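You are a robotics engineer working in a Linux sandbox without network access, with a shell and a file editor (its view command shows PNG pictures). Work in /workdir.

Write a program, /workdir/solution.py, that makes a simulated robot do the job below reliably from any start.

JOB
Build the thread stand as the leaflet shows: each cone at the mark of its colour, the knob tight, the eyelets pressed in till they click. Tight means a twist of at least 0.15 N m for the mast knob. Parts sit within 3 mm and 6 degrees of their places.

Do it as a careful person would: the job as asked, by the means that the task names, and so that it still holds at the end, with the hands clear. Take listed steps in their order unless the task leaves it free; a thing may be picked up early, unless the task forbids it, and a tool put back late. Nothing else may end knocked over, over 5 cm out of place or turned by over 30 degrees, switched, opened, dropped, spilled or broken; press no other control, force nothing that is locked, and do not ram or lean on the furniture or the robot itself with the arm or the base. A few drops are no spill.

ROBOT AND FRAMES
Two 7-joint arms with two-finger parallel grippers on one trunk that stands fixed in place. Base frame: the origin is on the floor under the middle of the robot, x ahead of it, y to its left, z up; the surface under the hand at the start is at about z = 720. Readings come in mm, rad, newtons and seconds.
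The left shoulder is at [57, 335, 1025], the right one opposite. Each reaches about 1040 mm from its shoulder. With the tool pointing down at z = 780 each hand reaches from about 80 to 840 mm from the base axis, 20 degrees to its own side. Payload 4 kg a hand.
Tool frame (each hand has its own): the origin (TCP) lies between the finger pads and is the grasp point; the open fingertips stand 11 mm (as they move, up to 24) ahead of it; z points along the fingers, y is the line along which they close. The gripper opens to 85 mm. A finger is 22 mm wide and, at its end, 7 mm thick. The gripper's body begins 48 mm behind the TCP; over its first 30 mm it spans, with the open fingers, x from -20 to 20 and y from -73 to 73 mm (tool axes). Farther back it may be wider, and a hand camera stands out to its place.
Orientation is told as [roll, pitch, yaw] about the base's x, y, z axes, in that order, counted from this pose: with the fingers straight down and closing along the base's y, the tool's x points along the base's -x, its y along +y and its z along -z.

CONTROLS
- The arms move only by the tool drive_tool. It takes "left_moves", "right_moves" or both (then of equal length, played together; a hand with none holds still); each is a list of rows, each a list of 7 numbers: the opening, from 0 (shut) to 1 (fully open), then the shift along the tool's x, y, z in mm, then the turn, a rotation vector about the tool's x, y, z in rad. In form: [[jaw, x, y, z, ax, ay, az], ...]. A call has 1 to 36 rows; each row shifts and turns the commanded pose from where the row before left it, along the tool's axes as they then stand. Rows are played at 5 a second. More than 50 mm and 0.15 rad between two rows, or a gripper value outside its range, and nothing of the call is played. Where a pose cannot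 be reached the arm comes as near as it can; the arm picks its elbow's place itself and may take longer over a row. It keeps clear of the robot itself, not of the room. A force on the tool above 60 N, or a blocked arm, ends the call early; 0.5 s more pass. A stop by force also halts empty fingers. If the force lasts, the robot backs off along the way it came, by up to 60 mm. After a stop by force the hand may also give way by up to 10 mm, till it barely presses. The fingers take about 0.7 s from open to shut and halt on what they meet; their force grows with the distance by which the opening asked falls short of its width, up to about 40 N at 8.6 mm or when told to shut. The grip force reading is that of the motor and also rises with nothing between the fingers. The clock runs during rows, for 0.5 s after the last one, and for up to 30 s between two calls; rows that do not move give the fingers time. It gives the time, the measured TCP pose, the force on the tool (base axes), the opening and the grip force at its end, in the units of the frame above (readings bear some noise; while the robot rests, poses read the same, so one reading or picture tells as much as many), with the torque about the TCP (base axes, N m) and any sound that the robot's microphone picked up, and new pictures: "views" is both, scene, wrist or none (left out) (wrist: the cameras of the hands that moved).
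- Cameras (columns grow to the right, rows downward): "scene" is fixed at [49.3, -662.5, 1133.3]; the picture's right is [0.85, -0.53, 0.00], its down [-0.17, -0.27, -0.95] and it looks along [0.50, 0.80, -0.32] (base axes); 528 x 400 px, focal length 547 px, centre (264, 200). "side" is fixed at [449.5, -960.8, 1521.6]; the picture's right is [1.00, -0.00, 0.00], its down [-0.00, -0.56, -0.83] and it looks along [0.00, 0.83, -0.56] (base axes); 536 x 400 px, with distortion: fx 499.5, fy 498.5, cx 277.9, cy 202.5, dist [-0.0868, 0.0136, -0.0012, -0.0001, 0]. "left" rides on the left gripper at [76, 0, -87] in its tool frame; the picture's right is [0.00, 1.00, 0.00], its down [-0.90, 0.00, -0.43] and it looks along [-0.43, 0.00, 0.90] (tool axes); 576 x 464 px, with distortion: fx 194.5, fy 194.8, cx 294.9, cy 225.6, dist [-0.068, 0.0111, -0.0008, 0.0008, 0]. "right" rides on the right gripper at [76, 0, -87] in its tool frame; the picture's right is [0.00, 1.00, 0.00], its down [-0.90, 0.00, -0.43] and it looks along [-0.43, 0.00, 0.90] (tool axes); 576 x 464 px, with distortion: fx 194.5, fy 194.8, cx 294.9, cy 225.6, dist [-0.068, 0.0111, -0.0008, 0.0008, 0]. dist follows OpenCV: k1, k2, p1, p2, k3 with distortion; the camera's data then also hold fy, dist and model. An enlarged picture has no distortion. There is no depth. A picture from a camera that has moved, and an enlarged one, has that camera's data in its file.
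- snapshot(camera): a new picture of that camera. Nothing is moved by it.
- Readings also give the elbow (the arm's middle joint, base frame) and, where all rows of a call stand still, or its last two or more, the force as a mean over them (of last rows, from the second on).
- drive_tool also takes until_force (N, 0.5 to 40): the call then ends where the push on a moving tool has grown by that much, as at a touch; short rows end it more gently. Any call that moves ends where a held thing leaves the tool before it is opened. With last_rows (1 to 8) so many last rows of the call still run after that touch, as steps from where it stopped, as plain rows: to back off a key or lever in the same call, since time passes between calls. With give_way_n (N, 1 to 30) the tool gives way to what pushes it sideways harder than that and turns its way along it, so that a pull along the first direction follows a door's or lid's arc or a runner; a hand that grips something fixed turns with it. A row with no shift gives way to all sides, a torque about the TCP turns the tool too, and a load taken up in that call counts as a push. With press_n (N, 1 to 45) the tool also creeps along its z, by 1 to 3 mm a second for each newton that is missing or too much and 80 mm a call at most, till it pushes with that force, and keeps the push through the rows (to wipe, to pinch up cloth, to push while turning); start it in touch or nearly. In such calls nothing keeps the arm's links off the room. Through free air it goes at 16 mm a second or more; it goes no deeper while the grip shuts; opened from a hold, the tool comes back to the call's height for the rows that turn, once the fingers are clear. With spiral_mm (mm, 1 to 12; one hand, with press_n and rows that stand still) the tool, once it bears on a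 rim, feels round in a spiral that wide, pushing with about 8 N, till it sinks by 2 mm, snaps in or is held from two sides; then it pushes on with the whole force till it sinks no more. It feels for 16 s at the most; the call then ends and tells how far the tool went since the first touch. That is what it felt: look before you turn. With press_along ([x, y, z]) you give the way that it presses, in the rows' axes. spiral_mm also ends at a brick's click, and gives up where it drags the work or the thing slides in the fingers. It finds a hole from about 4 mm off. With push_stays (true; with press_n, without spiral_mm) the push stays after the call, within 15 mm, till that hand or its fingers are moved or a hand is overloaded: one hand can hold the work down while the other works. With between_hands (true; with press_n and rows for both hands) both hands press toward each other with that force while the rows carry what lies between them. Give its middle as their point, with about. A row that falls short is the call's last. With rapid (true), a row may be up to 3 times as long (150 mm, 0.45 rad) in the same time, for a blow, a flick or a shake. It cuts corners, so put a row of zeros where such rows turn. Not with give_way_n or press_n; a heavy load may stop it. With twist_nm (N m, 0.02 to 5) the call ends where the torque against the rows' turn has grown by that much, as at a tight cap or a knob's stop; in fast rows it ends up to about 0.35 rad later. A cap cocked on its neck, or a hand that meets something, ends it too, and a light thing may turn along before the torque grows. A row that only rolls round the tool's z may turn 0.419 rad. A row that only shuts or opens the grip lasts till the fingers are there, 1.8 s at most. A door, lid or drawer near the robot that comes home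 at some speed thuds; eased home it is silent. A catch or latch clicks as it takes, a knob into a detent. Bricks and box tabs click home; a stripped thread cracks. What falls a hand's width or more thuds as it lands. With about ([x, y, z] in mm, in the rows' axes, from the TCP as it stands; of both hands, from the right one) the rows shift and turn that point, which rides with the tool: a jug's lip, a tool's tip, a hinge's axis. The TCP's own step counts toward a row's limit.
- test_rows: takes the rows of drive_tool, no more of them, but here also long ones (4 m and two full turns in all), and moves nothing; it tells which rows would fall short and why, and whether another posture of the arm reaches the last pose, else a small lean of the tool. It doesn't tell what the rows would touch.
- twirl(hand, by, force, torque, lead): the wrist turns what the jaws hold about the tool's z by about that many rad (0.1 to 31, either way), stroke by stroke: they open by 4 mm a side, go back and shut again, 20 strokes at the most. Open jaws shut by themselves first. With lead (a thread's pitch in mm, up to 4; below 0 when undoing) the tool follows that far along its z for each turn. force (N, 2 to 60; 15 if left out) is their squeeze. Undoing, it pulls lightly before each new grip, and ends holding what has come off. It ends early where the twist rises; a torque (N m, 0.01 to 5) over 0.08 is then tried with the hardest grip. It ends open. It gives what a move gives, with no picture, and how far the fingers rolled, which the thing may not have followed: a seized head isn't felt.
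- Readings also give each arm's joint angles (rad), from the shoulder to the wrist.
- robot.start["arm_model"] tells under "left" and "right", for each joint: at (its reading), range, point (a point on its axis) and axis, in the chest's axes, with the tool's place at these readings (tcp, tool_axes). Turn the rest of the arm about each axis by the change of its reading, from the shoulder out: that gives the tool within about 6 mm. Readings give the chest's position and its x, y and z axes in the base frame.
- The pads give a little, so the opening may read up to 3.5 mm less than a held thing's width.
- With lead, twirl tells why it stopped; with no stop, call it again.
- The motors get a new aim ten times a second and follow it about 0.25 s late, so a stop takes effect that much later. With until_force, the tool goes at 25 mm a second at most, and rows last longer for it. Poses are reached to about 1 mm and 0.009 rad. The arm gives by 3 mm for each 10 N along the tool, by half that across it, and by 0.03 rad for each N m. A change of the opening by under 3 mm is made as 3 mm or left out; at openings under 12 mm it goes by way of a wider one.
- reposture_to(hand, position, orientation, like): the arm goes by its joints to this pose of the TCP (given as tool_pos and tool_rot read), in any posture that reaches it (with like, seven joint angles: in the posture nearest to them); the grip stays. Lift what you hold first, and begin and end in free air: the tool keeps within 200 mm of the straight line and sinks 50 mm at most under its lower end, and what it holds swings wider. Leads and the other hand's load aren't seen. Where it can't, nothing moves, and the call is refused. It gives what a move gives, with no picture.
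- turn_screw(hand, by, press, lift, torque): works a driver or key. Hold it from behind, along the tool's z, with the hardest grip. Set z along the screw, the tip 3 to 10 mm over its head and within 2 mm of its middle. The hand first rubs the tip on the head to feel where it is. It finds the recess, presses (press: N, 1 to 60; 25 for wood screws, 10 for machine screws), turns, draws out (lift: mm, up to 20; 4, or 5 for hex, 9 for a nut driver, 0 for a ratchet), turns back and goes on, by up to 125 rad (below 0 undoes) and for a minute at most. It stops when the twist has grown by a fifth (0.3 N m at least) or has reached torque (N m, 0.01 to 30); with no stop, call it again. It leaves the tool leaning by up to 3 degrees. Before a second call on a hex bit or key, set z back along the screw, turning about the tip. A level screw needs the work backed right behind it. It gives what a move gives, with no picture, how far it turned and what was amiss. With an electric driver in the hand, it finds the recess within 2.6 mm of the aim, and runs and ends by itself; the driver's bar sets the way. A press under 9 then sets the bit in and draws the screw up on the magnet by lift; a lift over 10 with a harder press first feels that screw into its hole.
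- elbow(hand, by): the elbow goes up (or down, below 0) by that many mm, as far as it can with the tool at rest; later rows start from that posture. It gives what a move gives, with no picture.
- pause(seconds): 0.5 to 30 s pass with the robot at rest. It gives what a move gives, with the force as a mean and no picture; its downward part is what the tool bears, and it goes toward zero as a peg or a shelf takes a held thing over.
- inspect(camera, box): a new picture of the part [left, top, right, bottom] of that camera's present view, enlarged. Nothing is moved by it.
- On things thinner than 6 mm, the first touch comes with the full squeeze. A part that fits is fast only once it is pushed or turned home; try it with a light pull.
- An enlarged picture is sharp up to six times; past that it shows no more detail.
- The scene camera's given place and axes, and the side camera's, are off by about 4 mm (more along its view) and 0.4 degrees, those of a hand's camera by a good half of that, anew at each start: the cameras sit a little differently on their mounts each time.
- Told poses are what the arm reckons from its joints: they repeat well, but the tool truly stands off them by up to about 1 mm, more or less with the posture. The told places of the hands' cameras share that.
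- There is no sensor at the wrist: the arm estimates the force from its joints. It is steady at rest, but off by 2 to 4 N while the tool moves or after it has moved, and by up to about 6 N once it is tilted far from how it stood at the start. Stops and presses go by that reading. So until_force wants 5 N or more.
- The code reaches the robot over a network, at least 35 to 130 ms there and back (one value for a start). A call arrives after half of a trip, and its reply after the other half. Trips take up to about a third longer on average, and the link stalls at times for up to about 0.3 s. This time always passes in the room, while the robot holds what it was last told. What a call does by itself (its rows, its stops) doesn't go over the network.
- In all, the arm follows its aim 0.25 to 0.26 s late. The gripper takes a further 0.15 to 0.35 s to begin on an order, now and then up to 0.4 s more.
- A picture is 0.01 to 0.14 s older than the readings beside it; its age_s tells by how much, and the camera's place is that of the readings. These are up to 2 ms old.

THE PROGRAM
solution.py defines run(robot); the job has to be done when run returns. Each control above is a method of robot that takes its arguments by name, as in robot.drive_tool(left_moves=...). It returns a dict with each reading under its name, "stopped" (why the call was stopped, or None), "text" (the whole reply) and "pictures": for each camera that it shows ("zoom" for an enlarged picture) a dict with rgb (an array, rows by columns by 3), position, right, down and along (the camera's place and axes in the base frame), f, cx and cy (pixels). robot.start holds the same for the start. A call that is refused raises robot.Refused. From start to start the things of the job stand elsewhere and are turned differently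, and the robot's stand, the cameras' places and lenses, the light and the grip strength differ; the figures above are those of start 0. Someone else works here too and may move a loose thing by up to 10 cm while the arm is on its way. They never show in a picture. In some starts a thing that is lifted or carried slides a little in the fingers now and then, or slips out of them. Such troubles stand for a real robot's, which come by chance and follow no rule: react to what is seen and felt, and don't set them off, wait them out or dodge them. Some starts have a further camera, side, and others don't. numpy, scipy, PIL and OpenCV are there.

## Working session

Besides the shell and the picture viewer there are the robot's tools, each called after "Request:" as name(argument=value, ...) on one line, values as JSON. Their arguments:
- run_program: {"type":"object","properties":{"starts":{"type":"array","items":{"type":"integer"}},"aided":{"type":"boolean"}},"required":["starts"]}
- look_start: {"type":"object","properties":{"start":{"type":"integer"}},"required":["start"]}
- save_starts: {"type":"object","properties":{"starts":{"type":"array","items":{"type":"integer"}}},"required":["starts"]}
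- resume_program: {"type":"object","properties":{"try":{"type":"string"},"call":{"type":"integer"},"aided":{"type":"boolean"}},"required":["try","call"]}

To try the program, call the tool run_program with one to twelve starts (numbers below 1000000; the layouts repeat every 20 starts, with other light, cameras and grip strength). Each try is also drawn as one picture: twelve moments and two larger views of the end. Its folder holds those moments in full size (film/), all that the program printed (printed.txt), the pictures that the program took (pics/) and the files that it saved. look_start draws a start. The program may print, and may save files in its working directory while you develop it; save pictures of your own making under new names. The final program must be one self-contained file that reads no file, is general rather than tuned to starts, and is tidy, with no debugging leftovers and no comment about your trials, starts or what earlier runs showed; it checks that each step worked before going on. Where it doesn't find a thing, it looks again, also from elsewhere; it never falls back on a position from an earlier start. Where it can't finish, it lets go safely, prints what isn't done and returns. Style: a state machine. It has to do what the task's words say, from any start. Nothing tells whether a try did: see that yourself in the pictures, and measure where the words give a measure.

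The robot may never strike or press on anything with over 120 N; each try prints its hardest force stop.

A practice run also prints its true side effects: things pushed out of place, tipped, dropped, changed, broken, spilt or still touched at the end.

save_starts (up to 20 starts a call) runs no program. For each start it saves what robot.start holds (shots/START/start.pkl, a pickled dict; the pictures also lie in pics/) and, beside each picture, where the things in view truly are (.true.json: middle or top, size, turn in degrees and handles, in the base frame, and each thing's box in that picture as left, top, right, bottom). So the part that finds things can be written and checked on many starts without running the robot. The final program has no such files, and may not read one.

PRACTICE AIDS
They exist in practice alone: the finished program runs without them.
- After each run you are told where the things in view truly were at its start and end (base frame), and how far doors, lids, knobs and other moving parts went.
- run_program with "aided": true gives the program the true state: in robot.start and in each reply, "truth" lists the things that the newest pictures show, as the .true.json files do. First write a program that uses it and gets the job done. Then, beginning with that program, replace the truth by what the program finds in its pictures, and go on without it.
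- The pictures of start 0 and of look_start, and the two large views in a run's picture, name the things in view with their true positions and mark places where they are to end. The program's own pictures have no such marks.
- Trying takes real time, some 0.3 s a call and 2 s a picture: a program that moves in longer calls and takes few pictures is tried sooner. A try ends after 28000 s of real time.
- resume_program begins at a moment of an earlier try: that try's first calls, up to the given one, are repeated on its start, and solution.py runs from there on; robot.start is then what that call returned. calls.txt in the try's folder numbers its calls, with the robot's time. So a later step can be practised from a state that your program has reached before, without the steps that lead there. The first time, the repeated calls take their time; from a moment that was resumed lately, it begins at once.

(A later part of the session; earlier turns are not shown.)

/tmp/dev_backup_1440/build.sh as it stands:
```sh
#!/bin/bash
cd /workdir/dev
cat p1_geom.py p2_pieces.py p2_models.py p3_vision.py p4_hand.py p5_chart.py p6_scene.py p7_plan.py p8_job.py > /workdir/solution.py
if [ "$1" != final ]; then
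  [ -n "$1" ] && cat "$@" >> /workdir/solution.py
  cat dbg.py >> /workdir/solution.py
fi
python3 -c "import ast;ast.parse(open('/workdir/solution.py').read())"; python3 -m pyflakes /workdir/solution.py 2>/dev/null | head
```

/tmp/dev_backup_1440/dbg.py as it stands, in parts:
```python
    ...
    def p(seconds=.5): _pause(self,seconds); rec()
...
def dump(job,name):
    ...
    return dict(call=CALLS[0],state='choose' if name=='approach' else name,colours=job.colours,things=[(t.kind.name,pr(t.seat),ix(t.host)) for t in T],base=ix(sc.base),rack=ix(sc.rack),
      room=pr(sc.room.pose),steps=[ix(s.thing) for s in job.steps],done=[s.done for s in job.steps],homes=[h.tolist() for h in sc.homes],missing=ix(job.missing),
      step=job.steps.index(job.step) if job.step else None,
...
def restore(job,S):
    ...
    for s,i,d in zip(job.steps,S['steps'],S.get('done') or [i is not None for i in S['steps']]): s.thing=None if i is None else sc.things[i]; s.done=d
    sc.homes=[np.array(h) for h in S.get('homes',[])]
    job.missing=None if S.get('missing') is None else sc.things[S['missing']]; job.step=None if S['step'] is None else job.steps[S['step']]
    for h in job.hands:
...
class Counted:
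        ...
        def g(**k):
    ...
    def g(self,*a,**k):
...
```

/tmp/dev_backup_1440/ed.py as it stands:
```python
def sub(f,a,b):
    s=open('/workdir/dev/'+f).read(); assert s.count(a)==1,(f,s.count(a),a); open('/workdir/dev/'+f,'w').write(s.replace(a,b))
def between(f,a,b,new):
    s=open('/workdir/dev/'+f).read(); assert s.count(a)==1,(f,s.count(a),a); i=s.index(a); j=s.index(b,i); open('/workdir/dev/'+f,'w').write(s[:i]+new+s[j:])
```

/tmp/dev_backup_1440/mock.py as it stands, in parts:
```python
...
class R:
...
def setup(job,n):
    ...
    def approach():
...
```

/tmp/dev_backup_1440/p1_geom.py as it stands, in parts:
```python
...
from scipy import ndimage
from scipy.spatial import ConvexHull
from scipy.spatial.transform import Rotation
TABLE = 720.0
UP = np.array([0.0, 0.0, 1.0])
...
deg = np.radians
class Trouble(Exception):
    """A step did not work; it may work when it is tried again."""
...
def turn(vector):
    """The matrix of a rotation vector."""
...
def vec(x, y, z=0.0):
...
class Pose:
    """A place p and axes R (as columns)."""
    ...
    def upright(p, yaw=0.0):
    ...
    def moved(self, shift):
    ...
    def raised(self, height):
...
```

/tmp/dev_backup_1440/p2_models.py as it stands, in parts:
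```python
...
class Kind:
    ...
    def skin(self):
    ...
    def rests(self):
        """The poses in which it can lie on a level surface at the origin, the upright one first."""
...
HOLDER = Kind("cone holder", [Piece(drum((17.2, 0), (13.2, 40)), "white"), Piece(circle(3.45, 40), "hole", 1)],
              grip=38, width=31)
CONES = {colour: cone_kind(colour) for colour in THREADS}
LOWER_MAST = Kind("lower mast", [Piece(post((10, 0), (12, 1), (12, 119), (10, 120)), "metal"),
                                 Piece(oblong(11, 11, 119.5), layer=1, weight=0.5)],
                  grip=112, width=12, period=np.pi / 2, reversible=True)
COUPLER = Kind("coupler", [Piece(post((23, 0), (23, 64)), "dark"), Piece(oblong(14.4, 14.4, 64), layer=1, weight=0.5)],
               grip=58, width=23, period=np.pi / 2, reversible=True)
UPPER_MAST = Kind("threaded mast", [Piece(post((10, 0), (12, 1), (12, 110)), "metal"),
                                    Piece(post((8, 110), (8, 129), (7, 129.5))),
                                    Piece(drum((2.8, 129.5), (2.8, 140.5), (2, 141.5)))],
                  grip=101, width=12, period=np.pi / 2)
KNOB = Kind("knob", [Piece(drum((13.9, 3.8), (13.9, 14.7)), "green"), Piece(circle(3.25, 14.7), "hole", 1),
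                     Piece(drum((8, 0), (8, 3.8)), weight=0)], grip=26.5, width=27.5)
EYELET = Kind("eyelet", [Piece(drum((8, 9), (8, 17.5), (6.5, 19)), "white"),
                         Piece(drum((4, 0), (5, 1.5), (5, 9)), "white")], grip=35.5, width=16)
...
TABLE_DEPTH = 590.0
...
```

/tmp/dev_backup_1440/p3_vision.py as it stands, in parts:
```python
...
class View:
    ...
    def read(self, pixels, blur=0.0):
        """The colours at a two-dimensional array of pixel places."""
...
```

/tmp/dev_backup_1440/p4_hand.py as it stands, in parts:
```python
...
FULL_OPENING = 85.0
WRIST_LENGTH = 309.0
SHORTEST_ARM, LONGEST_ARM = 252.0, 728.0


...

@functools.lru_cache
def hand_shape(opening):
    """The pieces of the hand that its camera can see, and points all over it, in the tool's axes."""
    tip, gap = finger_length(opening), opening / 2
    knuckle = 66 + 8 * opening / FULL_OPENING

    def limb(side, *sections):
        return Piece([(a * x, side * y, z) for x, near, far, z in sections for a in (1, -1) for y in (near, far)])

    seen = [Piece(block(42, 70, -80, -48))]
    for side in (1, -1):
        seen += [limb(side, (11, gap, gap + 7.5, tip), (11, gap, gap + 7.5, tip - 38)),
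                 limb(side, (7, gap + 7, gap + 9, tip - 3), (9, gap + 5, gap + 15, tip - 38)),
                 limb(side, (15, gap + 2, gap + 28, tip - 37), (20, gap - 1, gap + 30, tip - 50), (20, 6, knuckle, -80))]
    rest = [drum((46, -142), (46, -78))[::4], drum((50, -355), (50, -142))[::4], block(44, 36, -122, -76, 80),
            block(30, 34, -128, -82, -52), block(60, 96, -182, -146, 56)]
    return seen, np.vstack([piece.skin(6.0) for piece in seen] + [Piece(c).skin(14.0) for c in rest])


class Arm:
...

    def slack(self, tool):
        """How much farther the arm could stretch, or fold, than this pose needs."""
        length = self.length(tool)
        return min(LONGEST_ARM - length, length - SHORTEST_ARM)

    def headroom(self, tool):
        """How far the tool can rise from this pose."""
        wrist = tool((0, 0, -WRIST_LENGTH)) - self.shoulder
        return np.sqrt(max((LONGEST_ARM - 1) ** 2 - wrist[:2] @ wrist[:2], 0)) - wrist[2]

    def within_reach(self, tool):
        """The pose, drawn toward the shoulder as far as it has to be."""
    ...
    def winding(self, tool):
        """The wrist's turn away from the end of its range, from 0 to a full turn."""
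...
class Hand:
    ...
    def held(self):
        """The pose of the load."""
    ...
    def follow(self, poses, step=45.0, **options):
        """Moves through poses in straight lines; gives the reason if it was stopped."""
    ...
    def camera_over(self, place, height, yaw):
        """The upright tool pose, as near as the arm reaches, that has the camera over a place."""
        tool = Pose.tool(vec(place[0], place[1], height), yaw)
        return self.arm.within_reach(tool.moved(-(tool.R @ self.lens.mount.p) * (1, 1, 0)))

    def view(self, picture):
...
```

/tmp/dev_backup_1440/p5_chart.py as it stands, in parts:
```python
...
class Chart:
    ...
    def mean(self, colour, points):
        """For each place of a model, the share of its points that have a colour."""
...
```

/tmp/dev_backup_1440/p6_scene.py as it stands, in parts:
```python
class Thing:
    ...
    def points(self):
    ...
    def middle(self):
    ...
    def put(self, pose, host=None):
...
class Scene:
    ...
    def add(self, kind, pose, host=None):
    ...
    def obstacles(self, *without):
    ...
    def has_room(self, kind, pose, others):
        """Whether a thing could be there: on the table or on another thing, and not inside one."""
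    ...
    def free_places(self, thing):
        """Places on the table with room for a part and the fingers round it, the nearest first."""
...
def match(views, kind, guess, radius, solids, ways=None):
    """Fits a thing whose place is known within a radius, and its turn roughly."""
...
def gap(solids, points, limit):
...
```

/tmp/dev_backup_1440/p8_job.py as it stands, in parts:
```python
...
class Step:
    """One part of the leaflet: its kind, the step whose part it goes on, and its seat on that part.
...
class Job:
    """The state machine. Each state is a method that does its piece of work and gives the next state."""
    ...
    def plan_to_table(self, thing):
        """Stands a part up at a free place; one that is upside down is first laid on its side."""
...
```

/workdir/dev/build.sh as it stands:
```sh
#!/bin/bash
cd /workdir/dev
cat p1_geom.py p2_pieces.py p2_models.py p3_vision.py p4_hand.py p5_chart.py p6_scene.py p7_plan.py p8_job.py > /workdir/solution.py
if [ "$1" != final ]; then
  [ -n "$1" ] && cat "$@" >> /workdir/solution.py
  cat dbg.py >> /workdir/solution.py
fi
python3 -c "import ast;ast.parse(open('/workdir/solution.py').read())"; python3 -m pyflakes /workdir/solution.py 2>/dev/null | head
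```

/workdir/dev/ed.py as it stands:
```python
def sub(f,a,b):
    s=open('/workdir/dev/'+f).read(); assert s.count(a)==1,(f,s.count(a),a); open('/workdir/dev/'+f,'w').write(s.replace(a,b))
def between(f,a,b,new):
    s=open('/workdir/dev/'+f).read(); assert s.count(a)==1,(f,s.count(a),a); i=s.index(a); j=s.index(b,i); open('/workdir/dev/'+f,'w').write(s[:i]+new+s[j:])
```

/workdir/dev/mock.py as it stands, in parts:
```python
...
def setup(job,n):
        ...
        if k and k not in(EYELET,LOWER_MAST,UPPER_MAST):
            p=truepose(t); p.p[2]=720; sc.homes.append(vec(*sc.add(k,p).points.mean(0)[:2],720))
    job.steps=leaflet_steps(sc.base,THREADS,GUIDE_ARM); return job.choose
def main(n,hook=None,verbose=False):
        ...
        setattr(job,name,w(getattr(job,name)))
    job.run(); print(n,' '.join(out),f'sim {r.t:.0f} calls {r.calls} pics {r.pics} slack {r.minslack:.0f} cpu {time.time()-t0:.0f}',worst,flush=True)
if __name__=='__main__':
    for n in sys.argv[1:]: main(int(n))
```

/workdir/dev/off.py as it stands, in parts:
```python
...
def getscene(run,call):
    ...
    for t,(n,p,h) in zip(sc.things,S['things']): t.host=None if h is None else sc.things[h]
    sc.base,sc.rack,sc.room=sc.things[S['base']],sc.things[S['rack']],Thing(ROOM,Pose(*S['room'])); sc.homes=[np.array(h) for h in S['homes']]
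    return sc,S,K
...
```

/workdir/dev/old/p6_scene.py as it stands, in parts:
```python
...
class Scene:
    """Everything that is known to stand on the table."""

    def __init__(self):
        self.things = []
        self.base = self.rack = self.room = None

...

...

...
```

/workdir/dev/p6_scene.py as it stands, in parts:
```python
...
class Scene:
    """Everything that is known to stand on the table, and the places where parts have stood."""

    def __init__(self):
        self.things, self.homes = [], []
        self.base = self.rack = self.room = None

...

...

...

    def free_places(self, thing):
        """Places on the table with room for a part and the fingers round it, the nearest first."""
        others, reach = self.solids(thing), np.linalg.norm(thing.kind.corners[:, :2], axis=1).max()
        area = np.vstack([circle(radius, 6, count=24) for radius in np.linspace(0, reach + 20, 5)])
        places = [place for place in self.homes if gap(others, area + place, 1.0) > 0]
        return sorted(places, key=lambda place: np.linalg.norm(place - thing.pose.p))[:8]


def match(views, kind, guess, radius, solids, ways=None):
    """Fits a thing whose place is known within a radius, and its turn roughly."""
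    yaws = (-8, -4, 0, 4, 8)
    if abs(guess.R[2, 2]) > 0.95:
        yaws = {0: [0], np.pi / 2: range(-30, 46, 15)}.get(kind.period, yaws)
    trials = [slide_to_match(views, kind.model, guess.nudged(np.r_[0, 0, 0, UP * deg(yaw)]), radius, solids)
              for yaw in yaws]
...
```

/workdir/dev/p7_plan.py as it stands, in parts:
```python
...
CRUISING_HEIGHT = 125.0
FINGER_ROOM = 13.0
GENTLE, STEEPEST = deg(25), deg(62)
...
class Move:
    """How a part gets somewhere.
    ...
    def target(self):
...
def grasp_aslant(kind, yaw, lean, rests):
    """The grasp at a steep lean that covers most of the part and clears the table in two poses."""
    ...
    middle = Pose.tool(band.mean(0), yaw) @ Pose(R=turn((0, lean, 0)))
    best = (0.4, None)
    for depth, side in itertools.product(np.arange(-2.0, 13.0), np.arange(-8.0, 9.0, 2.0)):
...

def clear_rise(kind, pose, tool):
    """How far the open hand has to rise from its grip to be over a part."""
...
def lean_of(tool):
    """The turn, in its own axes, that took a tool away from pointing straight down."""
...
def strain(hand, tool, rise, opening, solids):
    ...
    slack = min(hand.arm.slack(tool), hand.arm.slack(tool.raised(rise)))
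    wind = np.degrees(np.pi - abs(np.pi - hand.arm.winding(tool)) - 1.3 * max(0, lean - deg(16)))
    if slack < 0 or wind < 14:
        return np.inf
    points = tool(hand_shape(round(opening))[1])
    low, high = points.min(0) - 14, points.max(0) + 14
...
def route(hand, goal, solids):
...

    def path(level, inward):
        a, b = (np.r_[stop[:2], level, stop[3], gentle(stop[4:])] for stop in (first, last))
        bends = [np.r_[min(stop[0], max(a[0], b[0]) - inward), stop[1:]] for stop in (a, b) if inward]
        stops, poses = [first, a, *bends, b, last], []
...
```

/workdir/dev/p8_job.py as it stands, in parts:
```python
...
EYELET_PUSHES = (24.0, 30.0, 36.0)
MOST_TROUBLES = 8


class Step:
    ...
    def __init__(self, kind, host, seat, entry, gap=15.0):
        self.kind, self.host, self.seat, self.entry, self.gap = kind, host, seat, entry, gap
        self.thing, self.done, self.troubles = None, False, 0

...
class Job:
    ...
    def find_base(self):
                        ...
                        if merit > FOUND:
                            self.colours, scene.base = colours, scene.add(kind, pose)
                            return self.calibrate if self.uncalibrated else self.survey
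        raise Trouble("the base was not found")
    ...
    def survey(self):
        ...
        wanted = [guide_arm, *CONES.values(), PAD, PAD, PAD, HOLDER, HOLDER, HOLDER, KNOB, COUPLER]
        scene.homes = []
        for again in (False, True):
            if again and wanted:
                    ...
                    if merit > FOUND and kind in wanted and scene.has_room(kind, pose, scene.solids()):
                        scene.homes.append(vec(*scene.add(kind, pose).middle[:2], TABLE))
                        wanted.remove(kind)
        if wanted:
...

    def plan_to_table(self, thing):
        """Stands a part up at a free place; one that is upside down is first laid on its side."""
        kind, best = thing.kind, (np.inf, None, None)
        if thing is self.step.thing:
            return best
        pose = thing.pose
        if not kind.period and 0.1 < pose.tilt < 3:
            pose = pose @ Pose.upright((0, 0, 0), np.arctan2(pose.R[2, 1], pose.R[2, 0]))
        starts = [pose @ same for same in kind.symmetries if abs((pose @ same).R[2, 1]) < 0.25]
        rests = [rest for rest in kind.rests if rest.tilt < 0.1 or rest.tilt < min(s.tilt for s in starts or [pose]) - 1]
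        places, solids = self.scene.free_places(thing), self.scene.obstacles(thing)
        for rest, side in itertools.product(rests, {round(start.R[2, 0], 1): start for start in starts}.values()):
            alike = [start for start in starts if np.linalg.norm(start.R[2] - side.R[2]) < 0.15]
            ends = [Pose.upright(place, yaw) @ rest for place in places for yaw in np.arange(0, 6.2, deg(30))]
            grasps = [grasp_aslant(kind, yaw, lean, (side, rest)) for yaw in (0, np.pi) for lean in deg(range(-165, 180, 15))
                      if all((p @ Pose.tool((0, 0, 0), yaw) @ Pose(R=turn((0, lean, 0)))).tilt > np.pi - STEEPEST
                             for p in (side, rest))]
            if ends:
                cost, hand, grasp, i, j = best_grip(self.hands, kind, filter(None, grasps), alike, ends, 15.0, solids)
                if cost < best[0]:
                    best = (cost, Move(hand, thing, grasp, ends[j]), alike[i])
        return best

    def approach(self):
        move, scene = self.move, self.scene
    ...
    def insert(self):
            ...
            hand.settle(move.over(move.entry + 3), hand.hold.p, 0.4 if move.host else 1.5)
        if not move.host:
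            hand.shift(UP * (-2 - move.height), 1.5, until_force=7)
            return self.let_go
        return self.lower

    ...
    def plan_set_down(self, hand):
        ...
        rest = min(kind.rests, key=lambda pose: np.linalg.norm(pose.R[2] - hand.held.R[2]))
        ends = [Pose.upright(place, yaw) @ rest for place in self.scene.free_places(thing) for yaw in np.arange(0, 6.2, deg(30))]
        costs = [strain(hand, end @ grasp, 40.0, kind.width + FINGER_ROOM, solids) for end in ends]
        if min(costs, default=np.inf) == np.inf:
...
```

```bash
cd /workdir/dev; python3 - <<'E'
exec(open('ed.py').read())
sub('p4_hand.py','''WRIST_LENGTH = 309.0
SHORTEST_ARM, LONGEST_ARM = 252.0, 728.0
''','''UPPER_ARM, FOREARM, WRIST_LENGTH = 421.0, 315.0, 309.0
SHORTEST_ARM, LONGEST_ARM = 252.0, 728.0
MOST_BEND = deg(112)
''')
sub('p4_hand.py','''    def slack(self, tool):
        """How much farther the arm could stretch, or fold, than this pose needs."""
        length = self.length(tool)
        return min(LONGEST_ARM - length, length - SHORTEST_ARM)
''','''    def slack(self, tool):
        """How much farther the arm could stretch or fold, and the wrist bend, than this pose needs."""
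        length = self.length(tool)
        along = (tool((0, 0, -WRIST_LENGTH)) - self.shoulder) / length
        upward = (UP - along * along[2]) / np.sqrt(1 - along[2] ** 2)
        cosine = np.clip((length ** 2 + FOREARM ** 2 - UPPER_ARM ** 2) / (2 * length * FOREARM), -1, 1)
        forearm = cosine * along - np.sqrt(1 - cosine ** 2) * upward
        bend = np.arccos(np.clip(forearm @ tool.R[:, 2], -1, 1))
        return min(LONGEST_ARM - length, length - SHORTEST_ARM, (MOST_BEND - bend) * WRIST_LENGTH)
''')
sub('p4_hand.py','''        tool = Pose.tool(vec(place[0], place[1], height), yaw)
        return self.arm.within_reach(tool.moved(-(tool.R @ self.lens.mount.p) * (1, 1, 0)))
''','''        x, y = place[:2] - Pose.tool((0, 0, 0), yaw)(self.lens.mount.p)[:2]
        return self.arm.within_reach(Pose.tool((max(x, 250), y, height), yaw))
''')
sub('p7_plan.py','''    if slack < 0 or wind < 14:
        return np.inf
''','''    if lean > GENTLE:
        # The wrist keeps off the trunk and the other arm, and the hand can straighten on its way up.
        wrist = tool((0, 0, -WRIST_LENGTH))
        eased = Pose.tool(tool.p, tool.yaw).raised(CRUISING_HEIGHT) @ Pose(R=turn(gentle(lean_of(tool))))
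        slack = min(slack, wrist[0] - 210, hand.side * wrist[1] + 200, hand.arm.slack(eased))
    if slack < 0 or wind < 14:
        return np.inf
''')
sub('p7_plan.py','- 1.3 * max(0, lean - deg(16)))','- 0.6 * max(0, lean - deg(16)))')
sub('p7_plan.py','''def clear_rise(''','''@functools.lru_cache
def grasps_between(kind, first, last):
    """The grasps that can hold a part in both of two resting poses."""
    grasps = []
    for yaw, lean in itertools.product((0, np.pi), deg(range(-165, 181, 15))):
        tool = Pose.tool((0, 0, 0), yaw) @ Pose(R=turn((0, lean, 0)))
        if min((first @ tool).tilt, (last @ tool).tilt) > np.pi - STEEPEST:
            grasps.append(grasp_aslant(kind, yaw, lean, (first, last)))
    return [grasp for grasp in grasps if grasp]


def can_stand_up(hands, kind, rest, pose, solids):
    """Whether a part that lies in a pose could be taken from there with a grasp that stands it up."""
    return any(strain(hand, pose @ grasp, 60.0, kind.width + FINGER_ROOM, solids) < 150
               for grasp in grasps_between(kind, rest, kind.rests[0]) for hand in hands)


def clear_rise(''')
between('p6_scene.py','    def free_places(self, thing):','def match(','''    def free_places(self, thing):
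        """Places on the table with room for a part and the hand round it, the roomy and near ones first."""
        taken = np.vstack([other.pose(other.kind.skin[::3]) for other in self.things if other is not thing])
        grid = np.array([vec(x, y, TABLE) for x in np.arange(-TABLE_DEPTH / 2 + 60, TABLE_DEPTH / 2 - 60, 20)
                         for y in range(-320, 321, 20)]) + vec(self.room.pose.p[0], self.base.pose.p[1])
        room = KDTree(taken[:, :2]).query(grid[:, :2])[0] - np.linalg.norm(thing.kind.corners[:, :2], axis=1).max()
        places = []
        for i in np.argsort(np.linalg.norm(grid - thing.middle, axis=1) / 10 - np.minimum(room, 90)):
            if room[i] > 20 and all(np.linalg.norm(grid[i] - place) > 70 for place in places):
                places.append(grid[i])
        return places[:10]


''')
sub('p6_scene.py','''    """Everything that is known to stand on the table, and the places where parts have stood."""

    def __init__(self):
        self.things, self.homes = [], []
''','''    """Everything that is known to stand on the table."""

    def __init__(self):
        self.things = []
''')
sub('p1_geom.py','from scipy.spatial import ConvexHull','from scipy.spatial import ConvexHull, KDTree')
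sub('p8_job.py','''        scene.homes = []
''','')
sub('p8_job.py','''                        scene.homes.append(vec(*scene.add(kind, pose).middle[:2], TABLE))
''','''                        scene.add(kind, pose)
''')
between('p8_job.py','    def plan_to_table(self, thing):','    def approach(self):','''    def plan_to_table(self, thing):
        """Stands a part up at a free place; failing that, lays it where it can be stood up from."""
        kind, pose, best = thing.kind, thing.pose, (np.inf, None, None)
        if thing is self.step.thing or self.step.detours >= MOST_DETOURS:
            return best
        if not kind.period and 0.1 < pose.tilt < 3:
            pose = pose @ Pose.upright((0, 0, 0), np.arctan2(pose.R[2, 1], pose.R[2, 0]))
        starts = [pose @ same for same in kind.symmetries if abs((pose @ same).R[2, 1]) < 0.25]
        places, solids = self.scene.free_places(thing), self.scene.obstacles(thing)
        for rest in sorted(kind.rests, key=lambda rest: rest.tilt):
            extra = 2 * np.degrees(rest.tilt) + 150 * (rest.tilt > 0.1)
            ends = self.scene.layings(thing, rest, places) if extra < best[0] else []
            if 0.1 < rest.tilt < 2:
                ends = [end for end in ends if can_stand_up(self.hands, kind, rest, end, solids)]
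            for side in {round(start.R[2, 0], 1): start for start in starts}.values():
                alike = [start for start in starts if np.linalg.norm(start.R[2] - side.R[2]) < 0.15]
                if ends and rest.tilt < side.tilt + 0.5:
                    cost, hand, grasp, i, j = best_grip(self.hands, kind, grasps_between(kind, side, rest), alike, ends, 15.0, solids)
                    if cost + extra < best[0]:
                        best = (cost + extra, Move(hand, thing, grasp, ends[j]), alike[i])
        return best

''')
sub('p6_scene.py','''        return places[:10]
''','''        return places[:10]

    def layings(self, thing, rest, places):
        """The poses in which a part, resting in a certain way, fits on some places."""
        others, poses = self.solids(thing), []
        for place, yaw in itertools.product(places, np.arange(0, 6.2, deg(30))):
            pose = Pose.upright(place, yaw) @ rest
            if gap(others, pose(thing.kind.corners), 15.0) >= 15:
                poses.append(pose)
        return poses
''')
sub('p8_job.py','MOST_TROUBLES = 8\n','MOST_TROUBLES, MOST_DETOURS = 8, 6\n')
sub('p8_job.py','self.thing, self.done, self.troubles = None, False, 0','self.thing, self.done = None, False\n        self.troubles, self.detours, self.sought = 0, 0, []')
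sub('p8_job.py','''        if not move.host:
            thing.put(move.target.moved((hand.held.p - move.target.p) * (1, 1, 0)))
''','''        if not move.host:
            thing.put(move.target.moved((hand.held.p - move.target.p) * (1, 1, 0)))
            self.step.detours += 1
''')
sub('p8_job.py','''        ends = [Pose.upright(place, yaw) @ rest for place in self.scene.free_places(thing) for yaw in np.arange(0, 6.2, deg(30))]
''','''        ends = self.scene.layings(thing, rest, self.scene.free_places(thing))
''')
sub('dbg.py',"homes=[h.tolist() for h in sc.homes],","")
sub('dbg.py',"    sc.homes=[np.array(h) for h in S.get('homes',[])]\n","")
sub('off.py',"; sc.homes=[np.array(h) for h in S['homes']]","")
sub('mock.py',"sc.homes.append(vec(*sc.add(k,p).points.mean(0)[:2],720))","sc.add(k,p)")
E
cat > t8.py <<'E'
# random lying parts: how many can be brought upright
import sys
src=open('/workdir/dev/mock.py').read().split("if __name__")[0]; exec(src)
import collections
def trial(n,seed):
    rng=np.random.default_rng(seed); r=R(n); job=Job(r); r.job=job; setup(job,n); sc=job.scene
    for h in job.hands: h.follow([h.rest])
    k=[0,3,6,7,9,10,11,12,13,14][seed%10]; k=k or 8
    for s in job.steps[:k]:
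        t=next(t for t in sc.things if t.kind is s.kind and t not in [x.thing for x in job.steps]); t.put(s.target,s.host.thing); s.thing=t; s.done=True
    step=job.steps[k]; kind=step.kind
    cands=[t for t in sc.things if t.kind is kind and t not in [x.thing for x in job.steps]]; th=cands[0]
    for t in cands[1:]:
        s=Step(kind,step.host,step.seat,0); s.thing=t; s.done=True; job.steps.append(s)
    for _ in range(500):
        rest=kind.rests[rng.integers(1,len(kind.rests))]; a=rng.random()*.5
        pl=vec(*(th.middle*(1-a)+a*sc.base.pose.p)[:2],720)+vec(*rng.normal(0,50,2)); pose=Pose.upright(pl,rng.random()*6.3)@rest
        if gap(sc.solids(th),pose(kind.skin),3)>0 and sc.has_room(kind,pose,sc.solids(th)): break
    th.put(pose); p0=pose; out=[]; t0=time.time(); state=job.choose
    try:
        while not step.done:
            if state==job.approach:
                m=job.move; out.append(m.hand.name[0]+str([round(np.degrees(np.pi-(p@m.grasp).tilt)) for p in(m.thing.pose,m.target)])+('' if m.host else f'T{np.degrees(m.target.tilt):.0f}'))
                if m.host: break
            state=state()
        ok=True
    except Trouble as e: out.append(str(e)); ok=False
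    print('OK  ' if ok else 'FAIL',n,seed,kind.name,f"t{np.degrees(p0.tilt):.0f}",(p0(kind.corners).mean(0)[:2]-sc.base.pose.p[:2]).round(),f'gap {gap(sc.solids(th),p0(kind.skin),60):.0f}',' '.join(out),f'cpu {time.time()-t0:.0f}',flush=True)
    return job,th,p0
if __name__=='__main__':
  for seed in range(int(sys.argv[1]),int(sys.argv[2])): trial((seed*7+seed//10)%20,seed)
E
./build.sh final; nproc; for i in 0 1 2 3; do OMP_NUM_THREADS=1 python3 t8.py $((i*15)) $((i*15+15)) > /tmp/t8_$i.txt 2>&1 & done; wait; cat /tmp/t8_?.txt | sort -k4,5 | cut -c1-170
```

```text
2
OK   0 0 blue cone t95 [-11. 271.] gap 59 l[35, 60]T0 l[0, 0] cpu 3
OK   11 10 blue cone t95 [-25. 180.] gap 32 l[35, 60]T0 l[0, 0] cpu 2
OK   13 30 blue cone t95 [-139.  160.] gap 9 r[35, 60]T0 r[0, 0] cpu 3
OK   15 50 blue cone t95 [ 25. 190.] gap 46 l[5, 5]T95 l[35, 60]T0 l[0, 0] cpu 7
OK   2 20 blue cone t95 [ 61. 182.] gap 21 r[5, 5]T95 l[35, 60]T0 l[0, 0] cpu 6
OK   4 40 blue cone t180 [-56. 203.] gap 59 l[60, 25]T95 l[35, 60]T0 l[0, 0] cpu 7
FAIL 0 31 cone holder t180 [ -89. -314.] gap 14 r[0, 0]T180 r[0, 0]T180 r[0, 0]T180 r[0, 0]T180 r[0, 0]T180 r[0, 0]T180 the cone holder cannot be reached cpu 58
FAIL 18 11 cone holder t180 [-111. -248.] gap 8 r[0, 0]T180 r[0, 0]T180 r[0, 0]T180 r[0, 0]T180 r[0, 0]T180 r[0, 0]T180 the cone holder cannot be reached cpu 36
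FAIL 2 51 cone holder t180 [-153. -173.] gap 9 r[0, 0]T180 r[0, 0]T180 r[0, 0]T180 r[0, 0]T180 r[0, 0]T180 r[0, 0]T180 the cone holder cannot be reached cpu 54
FAIL 7 1 cone holder t180 [  84. -220.] gap 6 l[0, 0]T180 l[0, 0]T180 l[0, 0]T180 l[0, 0]T180 l[0, 0]T180 l[0, 0]T180 the cone holder cannot be reached cpu 47
FAIL 9 21 cone holder t96 [ -46. -219.] gap 6 the cone holder cannot be reached cpu 3
OK   11 41 cone holder t96 [-126. -295.] gap 53 r[36, 60]T0 r[0, 0] cpu 2
OK   10 55 coupler t90 [ 186. -311.] gap 10 r[30, 30]T90 r[30, 60]T0 r[16, 16] cpu 6
OK   15 5 coupler t90 [-201. -171.] gap 27 l[30, 60]T0 l[0, 0] cpu 3
OK   17 25 coupler t90 [-117. -444.] gap 60 r[30, 60]T0 r[0, 0] cpu 3
OK   19 45 coupler t90 [  -8. -306.] gap 38 r[30, 60]T0 r[0, 0] cpu 5
OK   6 15 coupler t90 [-146. -247.] gap 29 r[30, 60]T0 l[0, 0] cpu 3
OK   8 35 coupler t90 [-231. -307.] gap 50 r[45, 45]T0 r[0, 0] cpu 3
FAIL 5 29 eyelet t90 [ -96. -156.] gap 2 the eyelet cannot be reached cpu 6
OK   14 19 eyelet t90 [ -49. -147.] gap 19 r[30, 60]T0 l[0, 0] cpu 9
OK   16 39 eyelet t90 [-78. -81.] gap 20 r[15, 15]T90 r[30, 60]T0 l[0, 0] cpu 11
OK   18 59 eyelet t90 [-71. -92.] gap 11 l[30, 60]T0 l[0, 0] cpu 2
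OK   3 9 eyelet t90 [-194. -113.] gap 34 l[60, 30]T0 r[0, 0] cpu 5
OK   7 49 eyelet t90 [-150. -250.] gap 48 r[30, 60]T0 l[0, 0] cpu 17
OK   0 17 guide arm t90 [-221.   57.] gap 60 l[30, 60]T0 l[0, 0] cpu 6
OK   11 27 guide arm t90 [-168.  -97.] gap 55 r[0, 0]T90 r[45, 45]T0 l[0, 0] cpu 5
OK   13 47 guide arm t90 [-209. -102.] gap 60 r[30, 60]T0 r[0, 0] cpu 4
OK   2 37 guide arm t90 [-147.   33.] gap 35 r[45, 45]T0 l[0, 0] cpu 1
OK   4 57 guide arm t90 [-191.   30.] gap 55 r[45, 45]T0 l[0, 0] cpu 2
OK   9 7 guide arm t90 [-97.  -7.] gap 33 r[45, 45]T0 l[0, 0] cpu 2
FAIL 0 48 knob t90 [ -22. -147.] gap 10 the knob cannot be reached cpu 6
FAIL 11 58 knob t90 [ 122. -233.] gap 5 the knob cannot be reached cpu 3
FAIL 16 8 knob t90 [  15. -138.] gap 4 the knob cannot be reached cpu 5
FAIL 18 28 knob t90 [  -6. -315.] gap 38 r[30, 60]T0 no clear way for the right hand cpu 11
OK   7 18 knob t90 [  99. -281.] gap 47 r[45, 45]T0 r[0, 2] cpu 11
OK   9 38 knob t90 [  86. -211.] gap 8 r[30, 30]T90 r[60, 30]T0 l[0, 2] cpu 9
FAIL 1 34 lower mast t90 [  29. -255.] gap 4 the lower mast cannot be reached cpu 1
FAIL 10 24 lower mast t90 [ -90. -109.] gap 11 the lower mast cannot be reached cpu 1
FAIL 12 44 lower mast t90 [  40. -170.] gap 2 the lower mast cannot be reached cpu 0
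FAIL 19 14 lower mast t90 [ -50. -288.] gap 13 the lower mast cannot be reached cpu 0
FAIL 3 54 lower mast t90 [-62. -47.] gap 6 the lower mast cannot be reached cpu 0
FAIL 8 4 lower mast t90 [  12. -268.] gap 38 the lower mast cannot be reached cpu 1
FAIL 16 53 red cone t95 [147. 241.] gap 4 the red cone cannot be reached cpu 2
FAIL 5 43 red cone t95 [140. 275.] gap 19 the red cone cannot be reached cpu 2
OK   1 3 red cone t95 [ 37. 192.] gap 0 l[50, 45]T0 r[0, 0] cpu 3
OK   12 13 red cone t95 [-22. 230.] gap 28 l[5, 5]T95 l[35, 60]T0 l[0, 0] cpu 3
OK   14 33 red cone t180 [ 39. 248.] gap 32 l[60, 25]T95 l[35, 60]T0 l[0, 0] cpu 8
OK   3 23 red cone t180 [ 60. 160.] gap 20 l[60, 25]T95 l[35, 60]T0 l[0, 0] cpu 10
FAIL 13 16 threaded mast t90 [ 189. -322.] gap 32 the threaded mast cannot be reached cpu 0
FAIL 15 36 threaded mast t90 [  77. -129.] gap 7 the threaded mast cannot be reached cpu 1
FAIL 17 56 threaded mast t90 [ -86. -276.] gap 0 the threaded mast cannot be reached cpu 0
FAIL 2 6 threaded mast t90 [  -9. -301.] gap 1 the threaded mast cannot be reached cpu 0
FAIL 4 26 threaded mast t90 [  41. -272.] gap 1 the threaded mast cannot be reached cpu 0
FAIL 6 46 threaded mast t90 [  24. -217.] gap 11 the threaded mast cannot be reached cpu 1
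OK   14 2 yellow cone t180 [ 45. 175.] gap 36 l[45, 40]T95 l[35, 60]T0 l[0, 0] cpu 11
OK   16 22 yellow cone t180 [ 42. 160.] gap 20 l[45, 40]T95 l[35, 60]T0 l[0, 0] cpu 8
OK   18 42 yellow cone t180 [ -1. 154.] gap 14 l[45, 40]T95 l[35, 60]T0 l[0, 0] cpu 5
OK   5 12 yellow cone t95 [-67. 169.] gap 3 l[50, 45]T0 l[0, 0] cpu 1
OK   7 32 yellow cone t95 [ 59. 212.] gap 8 l[35, 60]T0 l[8, 8] cpu 2
OK   9 52 yellow cone t95 [  3. 152.] gap 10 l[5, 5]T95 l[35, 60]T0 l[0, 0] cpu 5
```

```bash
cd /workdir/dev; python3 - <<'E'
exec(open('ed.py').read())
sub('p7_plan.py','best = (0.4, None)','best = (0.28, None)')
sub('p8_job.py','extra = 2 * np.degrees(rest.tilt) + 150 * (rest.tilt > 0.1)','extra = 4 * np.degrees(rest.tilt)')
E
./build.sh final; cat > /tmp/a.py <<'E'
exec(open('/workdir/dev/t8.py').read().split("if __name__=='__main__':\n  for seed")[0])
for k in [HOLDER,CONES['red'],LOWER_MAST,COUPLER,UPPER_MAST,KNOB,EYELET,GUIDE_ARM]:
    print(k.name,[round(np.degrees(r.tilt)) for r in k.rests])
    for r in k.rests[1:]:
        print('   ',round(np.degrees(r.tilt)),[(round(np.degrees(np.pi-(r@g).tilt)),round(np.degrees(np.pi-g.tilt))) for g in grasps_between(k,r,k.rests[0])])
import traceback
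at=Trouble.__init__
def init(s,*a):
    at(s,*a); 
    if 'clear' in a[0]: traceback.print_stack(limit=4)
Trouble.__init__=init
job,th,p0=trial(18,28); m=job.move; print(m.hand.aim.p,np.degrees(m.hand.aim.tilt),np.degrees(m.hand.aim.yaw),(m.target@m.grasp).p,np.degrees((m.target@m.grasp).yaw),m.hand.arm.slack(m.hand.aim))
for s in range(4,60,10): trial((s*7+s//10)%20,s); trial((s*7+s//10)%20,s+2);  trial((s*7+s//10)%20,s-3)
E
python3 /tmp/a.py
```

```text
cone holder [0, 96, 180, 96]
    96 [(36, 60), (51, 45), (51, 45), (36, 60)]
    180 []
    96 [(51, 45), (36, 60), (36, 60), (51, 45)]
red cone [0, 95, 180, 95]
    95 [(35, 60), (50, 45), (50, 45), (35, 60)]
    180 []
    95 [(50, 45), (35, 60), (35, 60), (50, 45)]
lower mast [0, 90, 90]
    90 [(60, 30), (30, 60), (30, 60), (60, 30)]
    90 [(30, 60), (60, 30), (60, 30), (30, 60)]
coupler [0, 90, 90]
    90 [(30, 60), (45, 45), (60, 30), (60, 30), (45, 45), (30, 60)]
    90 [(60, 30), (45, 45), (30, 60), (30, 60), (45, 45), (60, 30)]
threaded mast [0, 90, 90]
    90 [(60, 30), (30, 60), (30, 60), (60, 30)]
    90 [(30, 60), (60, 30), (60, 30), (30, 60)]
knob [0, 90, 180, 90]
    90 [(30, 60), (45, 45), (60, 30), (60, 30), (45, 45), (30, 60)]
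    180 []
    90 [(60, 30), (45, 45), (30, 60), (30, 60), (45, 45), (60, 30)]
eyelet [0, 180, 90, 90]
    180 []
    90 [(60, 30), (45, 45), (30, 60), (30, 60), (45, 45), (60, 30)]
    90 [(30, 60), (45, 45), (60, 30), (60, 30), (45, 45), (30, 60)]
guide arm [0, 90, 170, 90]
    90 [(30, 60), (45, 45), (60, 30), (60, 30), (45, 45), (30, 60)]
    170 []
    90 [(60, 30), (45, 45), (30, 60), (30, 60), (45, 45), (60, 30)]
FAIL 18 28 knob t90 [  -6. -315.] gap 38 r[30, 60]T0 no clear way for the right hand cpu 5
[ 330. -420. 1060.] 180.0 -90.0 [318.   87.3 742.1] -60.00000000000002 194.35533871569186
FAIL 8 4 lower mast t90 [  12. -268.] gap 38 r[30, 60]T0 no clear way for the right hand cpu 2
OK   8 6 threaded mast t90 [-103.  -33.] gap 3 l[30, 60]T0 l[0, 0] cpu 1
OK   8 1 cone holder t180 [-107. -243.] gap 9 r[45, 39]T96 r[51, 45]T0 r[0, 0] cpu 6
OK   19 14 lower mast t90 [ -50. -288.] gap 13 r[60, 30]T0 r[0, 0] cpu 1
OK   19 16 threaded mast t90 [ 212. -327.] gap 36 r[0, 0]T90 r[30, 60]T0 r[0, 0] cpu 2
OK   19 11 cone holder t180 [-140. -142.] gap 13 r[30, 54]T96 r[36, 60]T0 r[0, 0] cpu 4
OK   10 24 lower mast t90 [ -90. -109.] gap 11 l[30, 60]T0 l[0, 0] cpu 1
FAIL 10 26 threaded mast t90 [  52. -294.] gap 4 the threaded mast cannot be reached cpu 1
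OK   10 21 cone holder t96 [ -85. -142.] gap 10 l[9, 9]T96 l[36, 60]T0 l[0, 0] cpu 2
OK   1 34 lower mast t90 [  29. -255.] gap 4 r[15, 15]T90 r[30, 60]T0 r[0, 0] cpu 3
OK   1 36 threaded mast t90 [ -64. -217.] gap 23 r[0, 0]T90 l[30, 60]T0 r[0, 0] cpu 3
OK   1 31 cone holder t180 [-147. -360.] gap 60 r[45, 39]T96 r[36, 60]T0 r[0, 0] cpu 3
FAIL 12 44 lower mast t90 [  40. -170.] gap 2 the lower mast cannot be reached cpu 2
OK   12 46 threaded mast t90 [ 80. -94.] gap 7 l[0, 0]T90 l[30, 60]T0 l[0, 0] cpu 3
OK   12 41 cone holder t180 [-140.  -92.] gap 1 l[45, 39]T96 l[36, 60]T0 l[0, 0] cpu 7
FAIL 3 54 lower mast t90 [-62. -47.] gap 6 the lower mast cannot be reached cpu 2
OK   3 56 threaded mast t90 [  50. -304.] gap 7 r[60, 30]T0 r[0, 0] cpu 1
OK   3 51 cone holder t96 [ 102. -250.] gap 7 r[24, 24]T96 r[36, 60]T0 r[8, 8] cpu 4  File "<string>", line 1511, in approach
  File "<string>", line 1935, in travel
  File "<string>", line 1234, in route
  File "/tmp/a.py", line 10, in init
    if 'clear' in a[0]: traceback.print_stack(limit=4)
  File "<string>", line 1511, in approach
  File "<string>", line 1935, in travel
  File "<string>", line 1234, in route
  File "/tmp/a.py", line 10, in init
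    if 'clear' in a[0]: traceback.print_stack(limit=4)
```

```bash
cd /workdir/dev; cat > /tmp/a.py <<'E'
exec(open('/workdir/dev/t8.py').read().split("if __name__=='__main__':\n  for seed")[0])
for a in((18,28),(8,4)):
    job,th,p0=trial(*a); m=job.move; t=th.pose@m.grasp; arm=m.hand.arm
    print(t.p,t.R[:,2],[round(arm.slack(t.raised(h))) for h in range(0,330,30)],[round(arm.length(t.raised(h))) for h in range(0,330,30)],np.degrees(arm.winding(t)))
E
python3 /tmp/a.py
```

```text
FAIL 18 28 knob t90 [  -6. -315.] gap 38 r[30, 60]T0 no clear way for the right hand cpu 3
[ 543.6 -291.7  748.8] [-0.5 -0.1 -0.9] [89, 89, 87, 84, 80, 63, 41, 18, -7, -34, -65] [639, 639, 641, 644, 648, 654, 661, 669, 679, 690, 702] 172.2935019806767
FAIL 8 4 lower mast t90 [  12. -268.] gap 38 r[30, 60]T0 no clear way for the right hand cpu 1
[ 543.  -244.4  747.3] [-0.5 -0.  -0.9] [85, 84, 83, 80, 75, 59, 37, 14, -11, -39, -69] [643, 644, 645, 648, 653, 658, 665, 674, 683, 694, 706] 189.475599217873
```

```bash
cd /workdir/dev; python3 - <<'E'
exec(open('ed.py').read())
sub('p7_plan.py','''    def path(level, inward):
        a, b = (np.r_[stop[:2], level, stop[3], gentle(stop[4:])] for stop in (first, last))
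''','''    def aloft(stop, level):
        eased, straight = (np.r_[stop[:2], level, stop[3], gentle(stop[4:]) * share] for share in (1, 0))
        return straight if arm.slack(pose_at(eased)) < min(arm.slack(pose_at(straight)) - 2, 30) else eased

    def path(level, inward):
        a, b = aloft(first, level), aloft(last, level)
''')
E
./build.sh final; for i in 0 1; do OMP_NUM_THREADS=1 python3 t8.py $((i*60)) $((i*60+60)) > /tmp/t8_$i.txt 2>&1 & done; wait; cat /tmp/t8_[01].txt | sort -k4,5 | grep -v '^OK' | cut -c1-170; cat /tmp/t8_[01].txt | grep -c ^OK;  cat /tmp/t8_[01].txt | awk '{print $NF}' | sort -n | tail -3
```

```text
FAIL 13 61 cone holder t180 [-101.  -97.] gap 39 r[45, 39]T96 r[6, 6]T96 r[6, 6]T96 r[6, 6]T96 r[6, 6]T96 r[6, 6]T96 the cone holder cannot be reached cpu 23
FAIL 9 21 cone holder t96 [ -46. -219.] gap 6 the cone holder cannot be reached cpu 2
FAIL 2 99 eyelet t90 [ -61. -107.] gap 6 the eyelet cannot be reached cpu 2
FAIL 5 29 eyelet t90 [ -96. -156.] gap 2 the eyelet cannot be reached cpu 2
FAIL 9 69 eyelet t90 [ -25. -128.] gap 1 the eyelet cannot be reached cpu 2
FAIL 0 48 knob t90 [ -22. -147.] gap 10 the knob cannot be reached cpu 2
FAIL 11 58 knob t90 [ 122. -233.] gap 5 the knob cannot be reached cpu 2
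FAIL 16 8 knob t90 [  15. -138.] gap 4 the knob cannot be reached cpu 3
FAIL 12 44 lower mast t90 [  40. -170.] gap 2 the lower mast cannot be reached cpu 1
FAIL 3 54 lower mast t90 [-62. -47.] gap 6 the lower mast cannot be reached cpu 2
FAIL 5 74 lower mast t90 [ -12. -131.] gap 1 the lower mast cannot be reached cpu 2
FAIL 16 53 red cone t95 [147. 241.] gap 4 the red cone cannot be reached cpu 2
FAIL 2 113 red cone t95 [ -8. 196.] gap 11 the red cone cannot be reached cpu 1
FAIL 5 43 red cone t95 [140. 275.] gap 19 the red cone cannot be reached cpu 1
FAIL 10 86 threaded mast t90 [  63. -187.] gap 6 the threaded mast cannot be reached cpu 1
FAIL 15 36 threaded mast t90 [  77. -129.] gap 7 the threaded mast cannot be reached cpu 1
FAIL 3 116 threaded mast t90 [  62. -209.] gap 2 the threaded mast cannot be reached cpu 2
FAIL 11 72 yellow cone t95 [ 29. 158.] gap 3 the yellow cone cannot be reached cpu 2
FAIL 4 102 yellow cone t95 [ 69. 203.] gap 1 the yellow cone cannot be reached cpu 1
101
10
11
23
```

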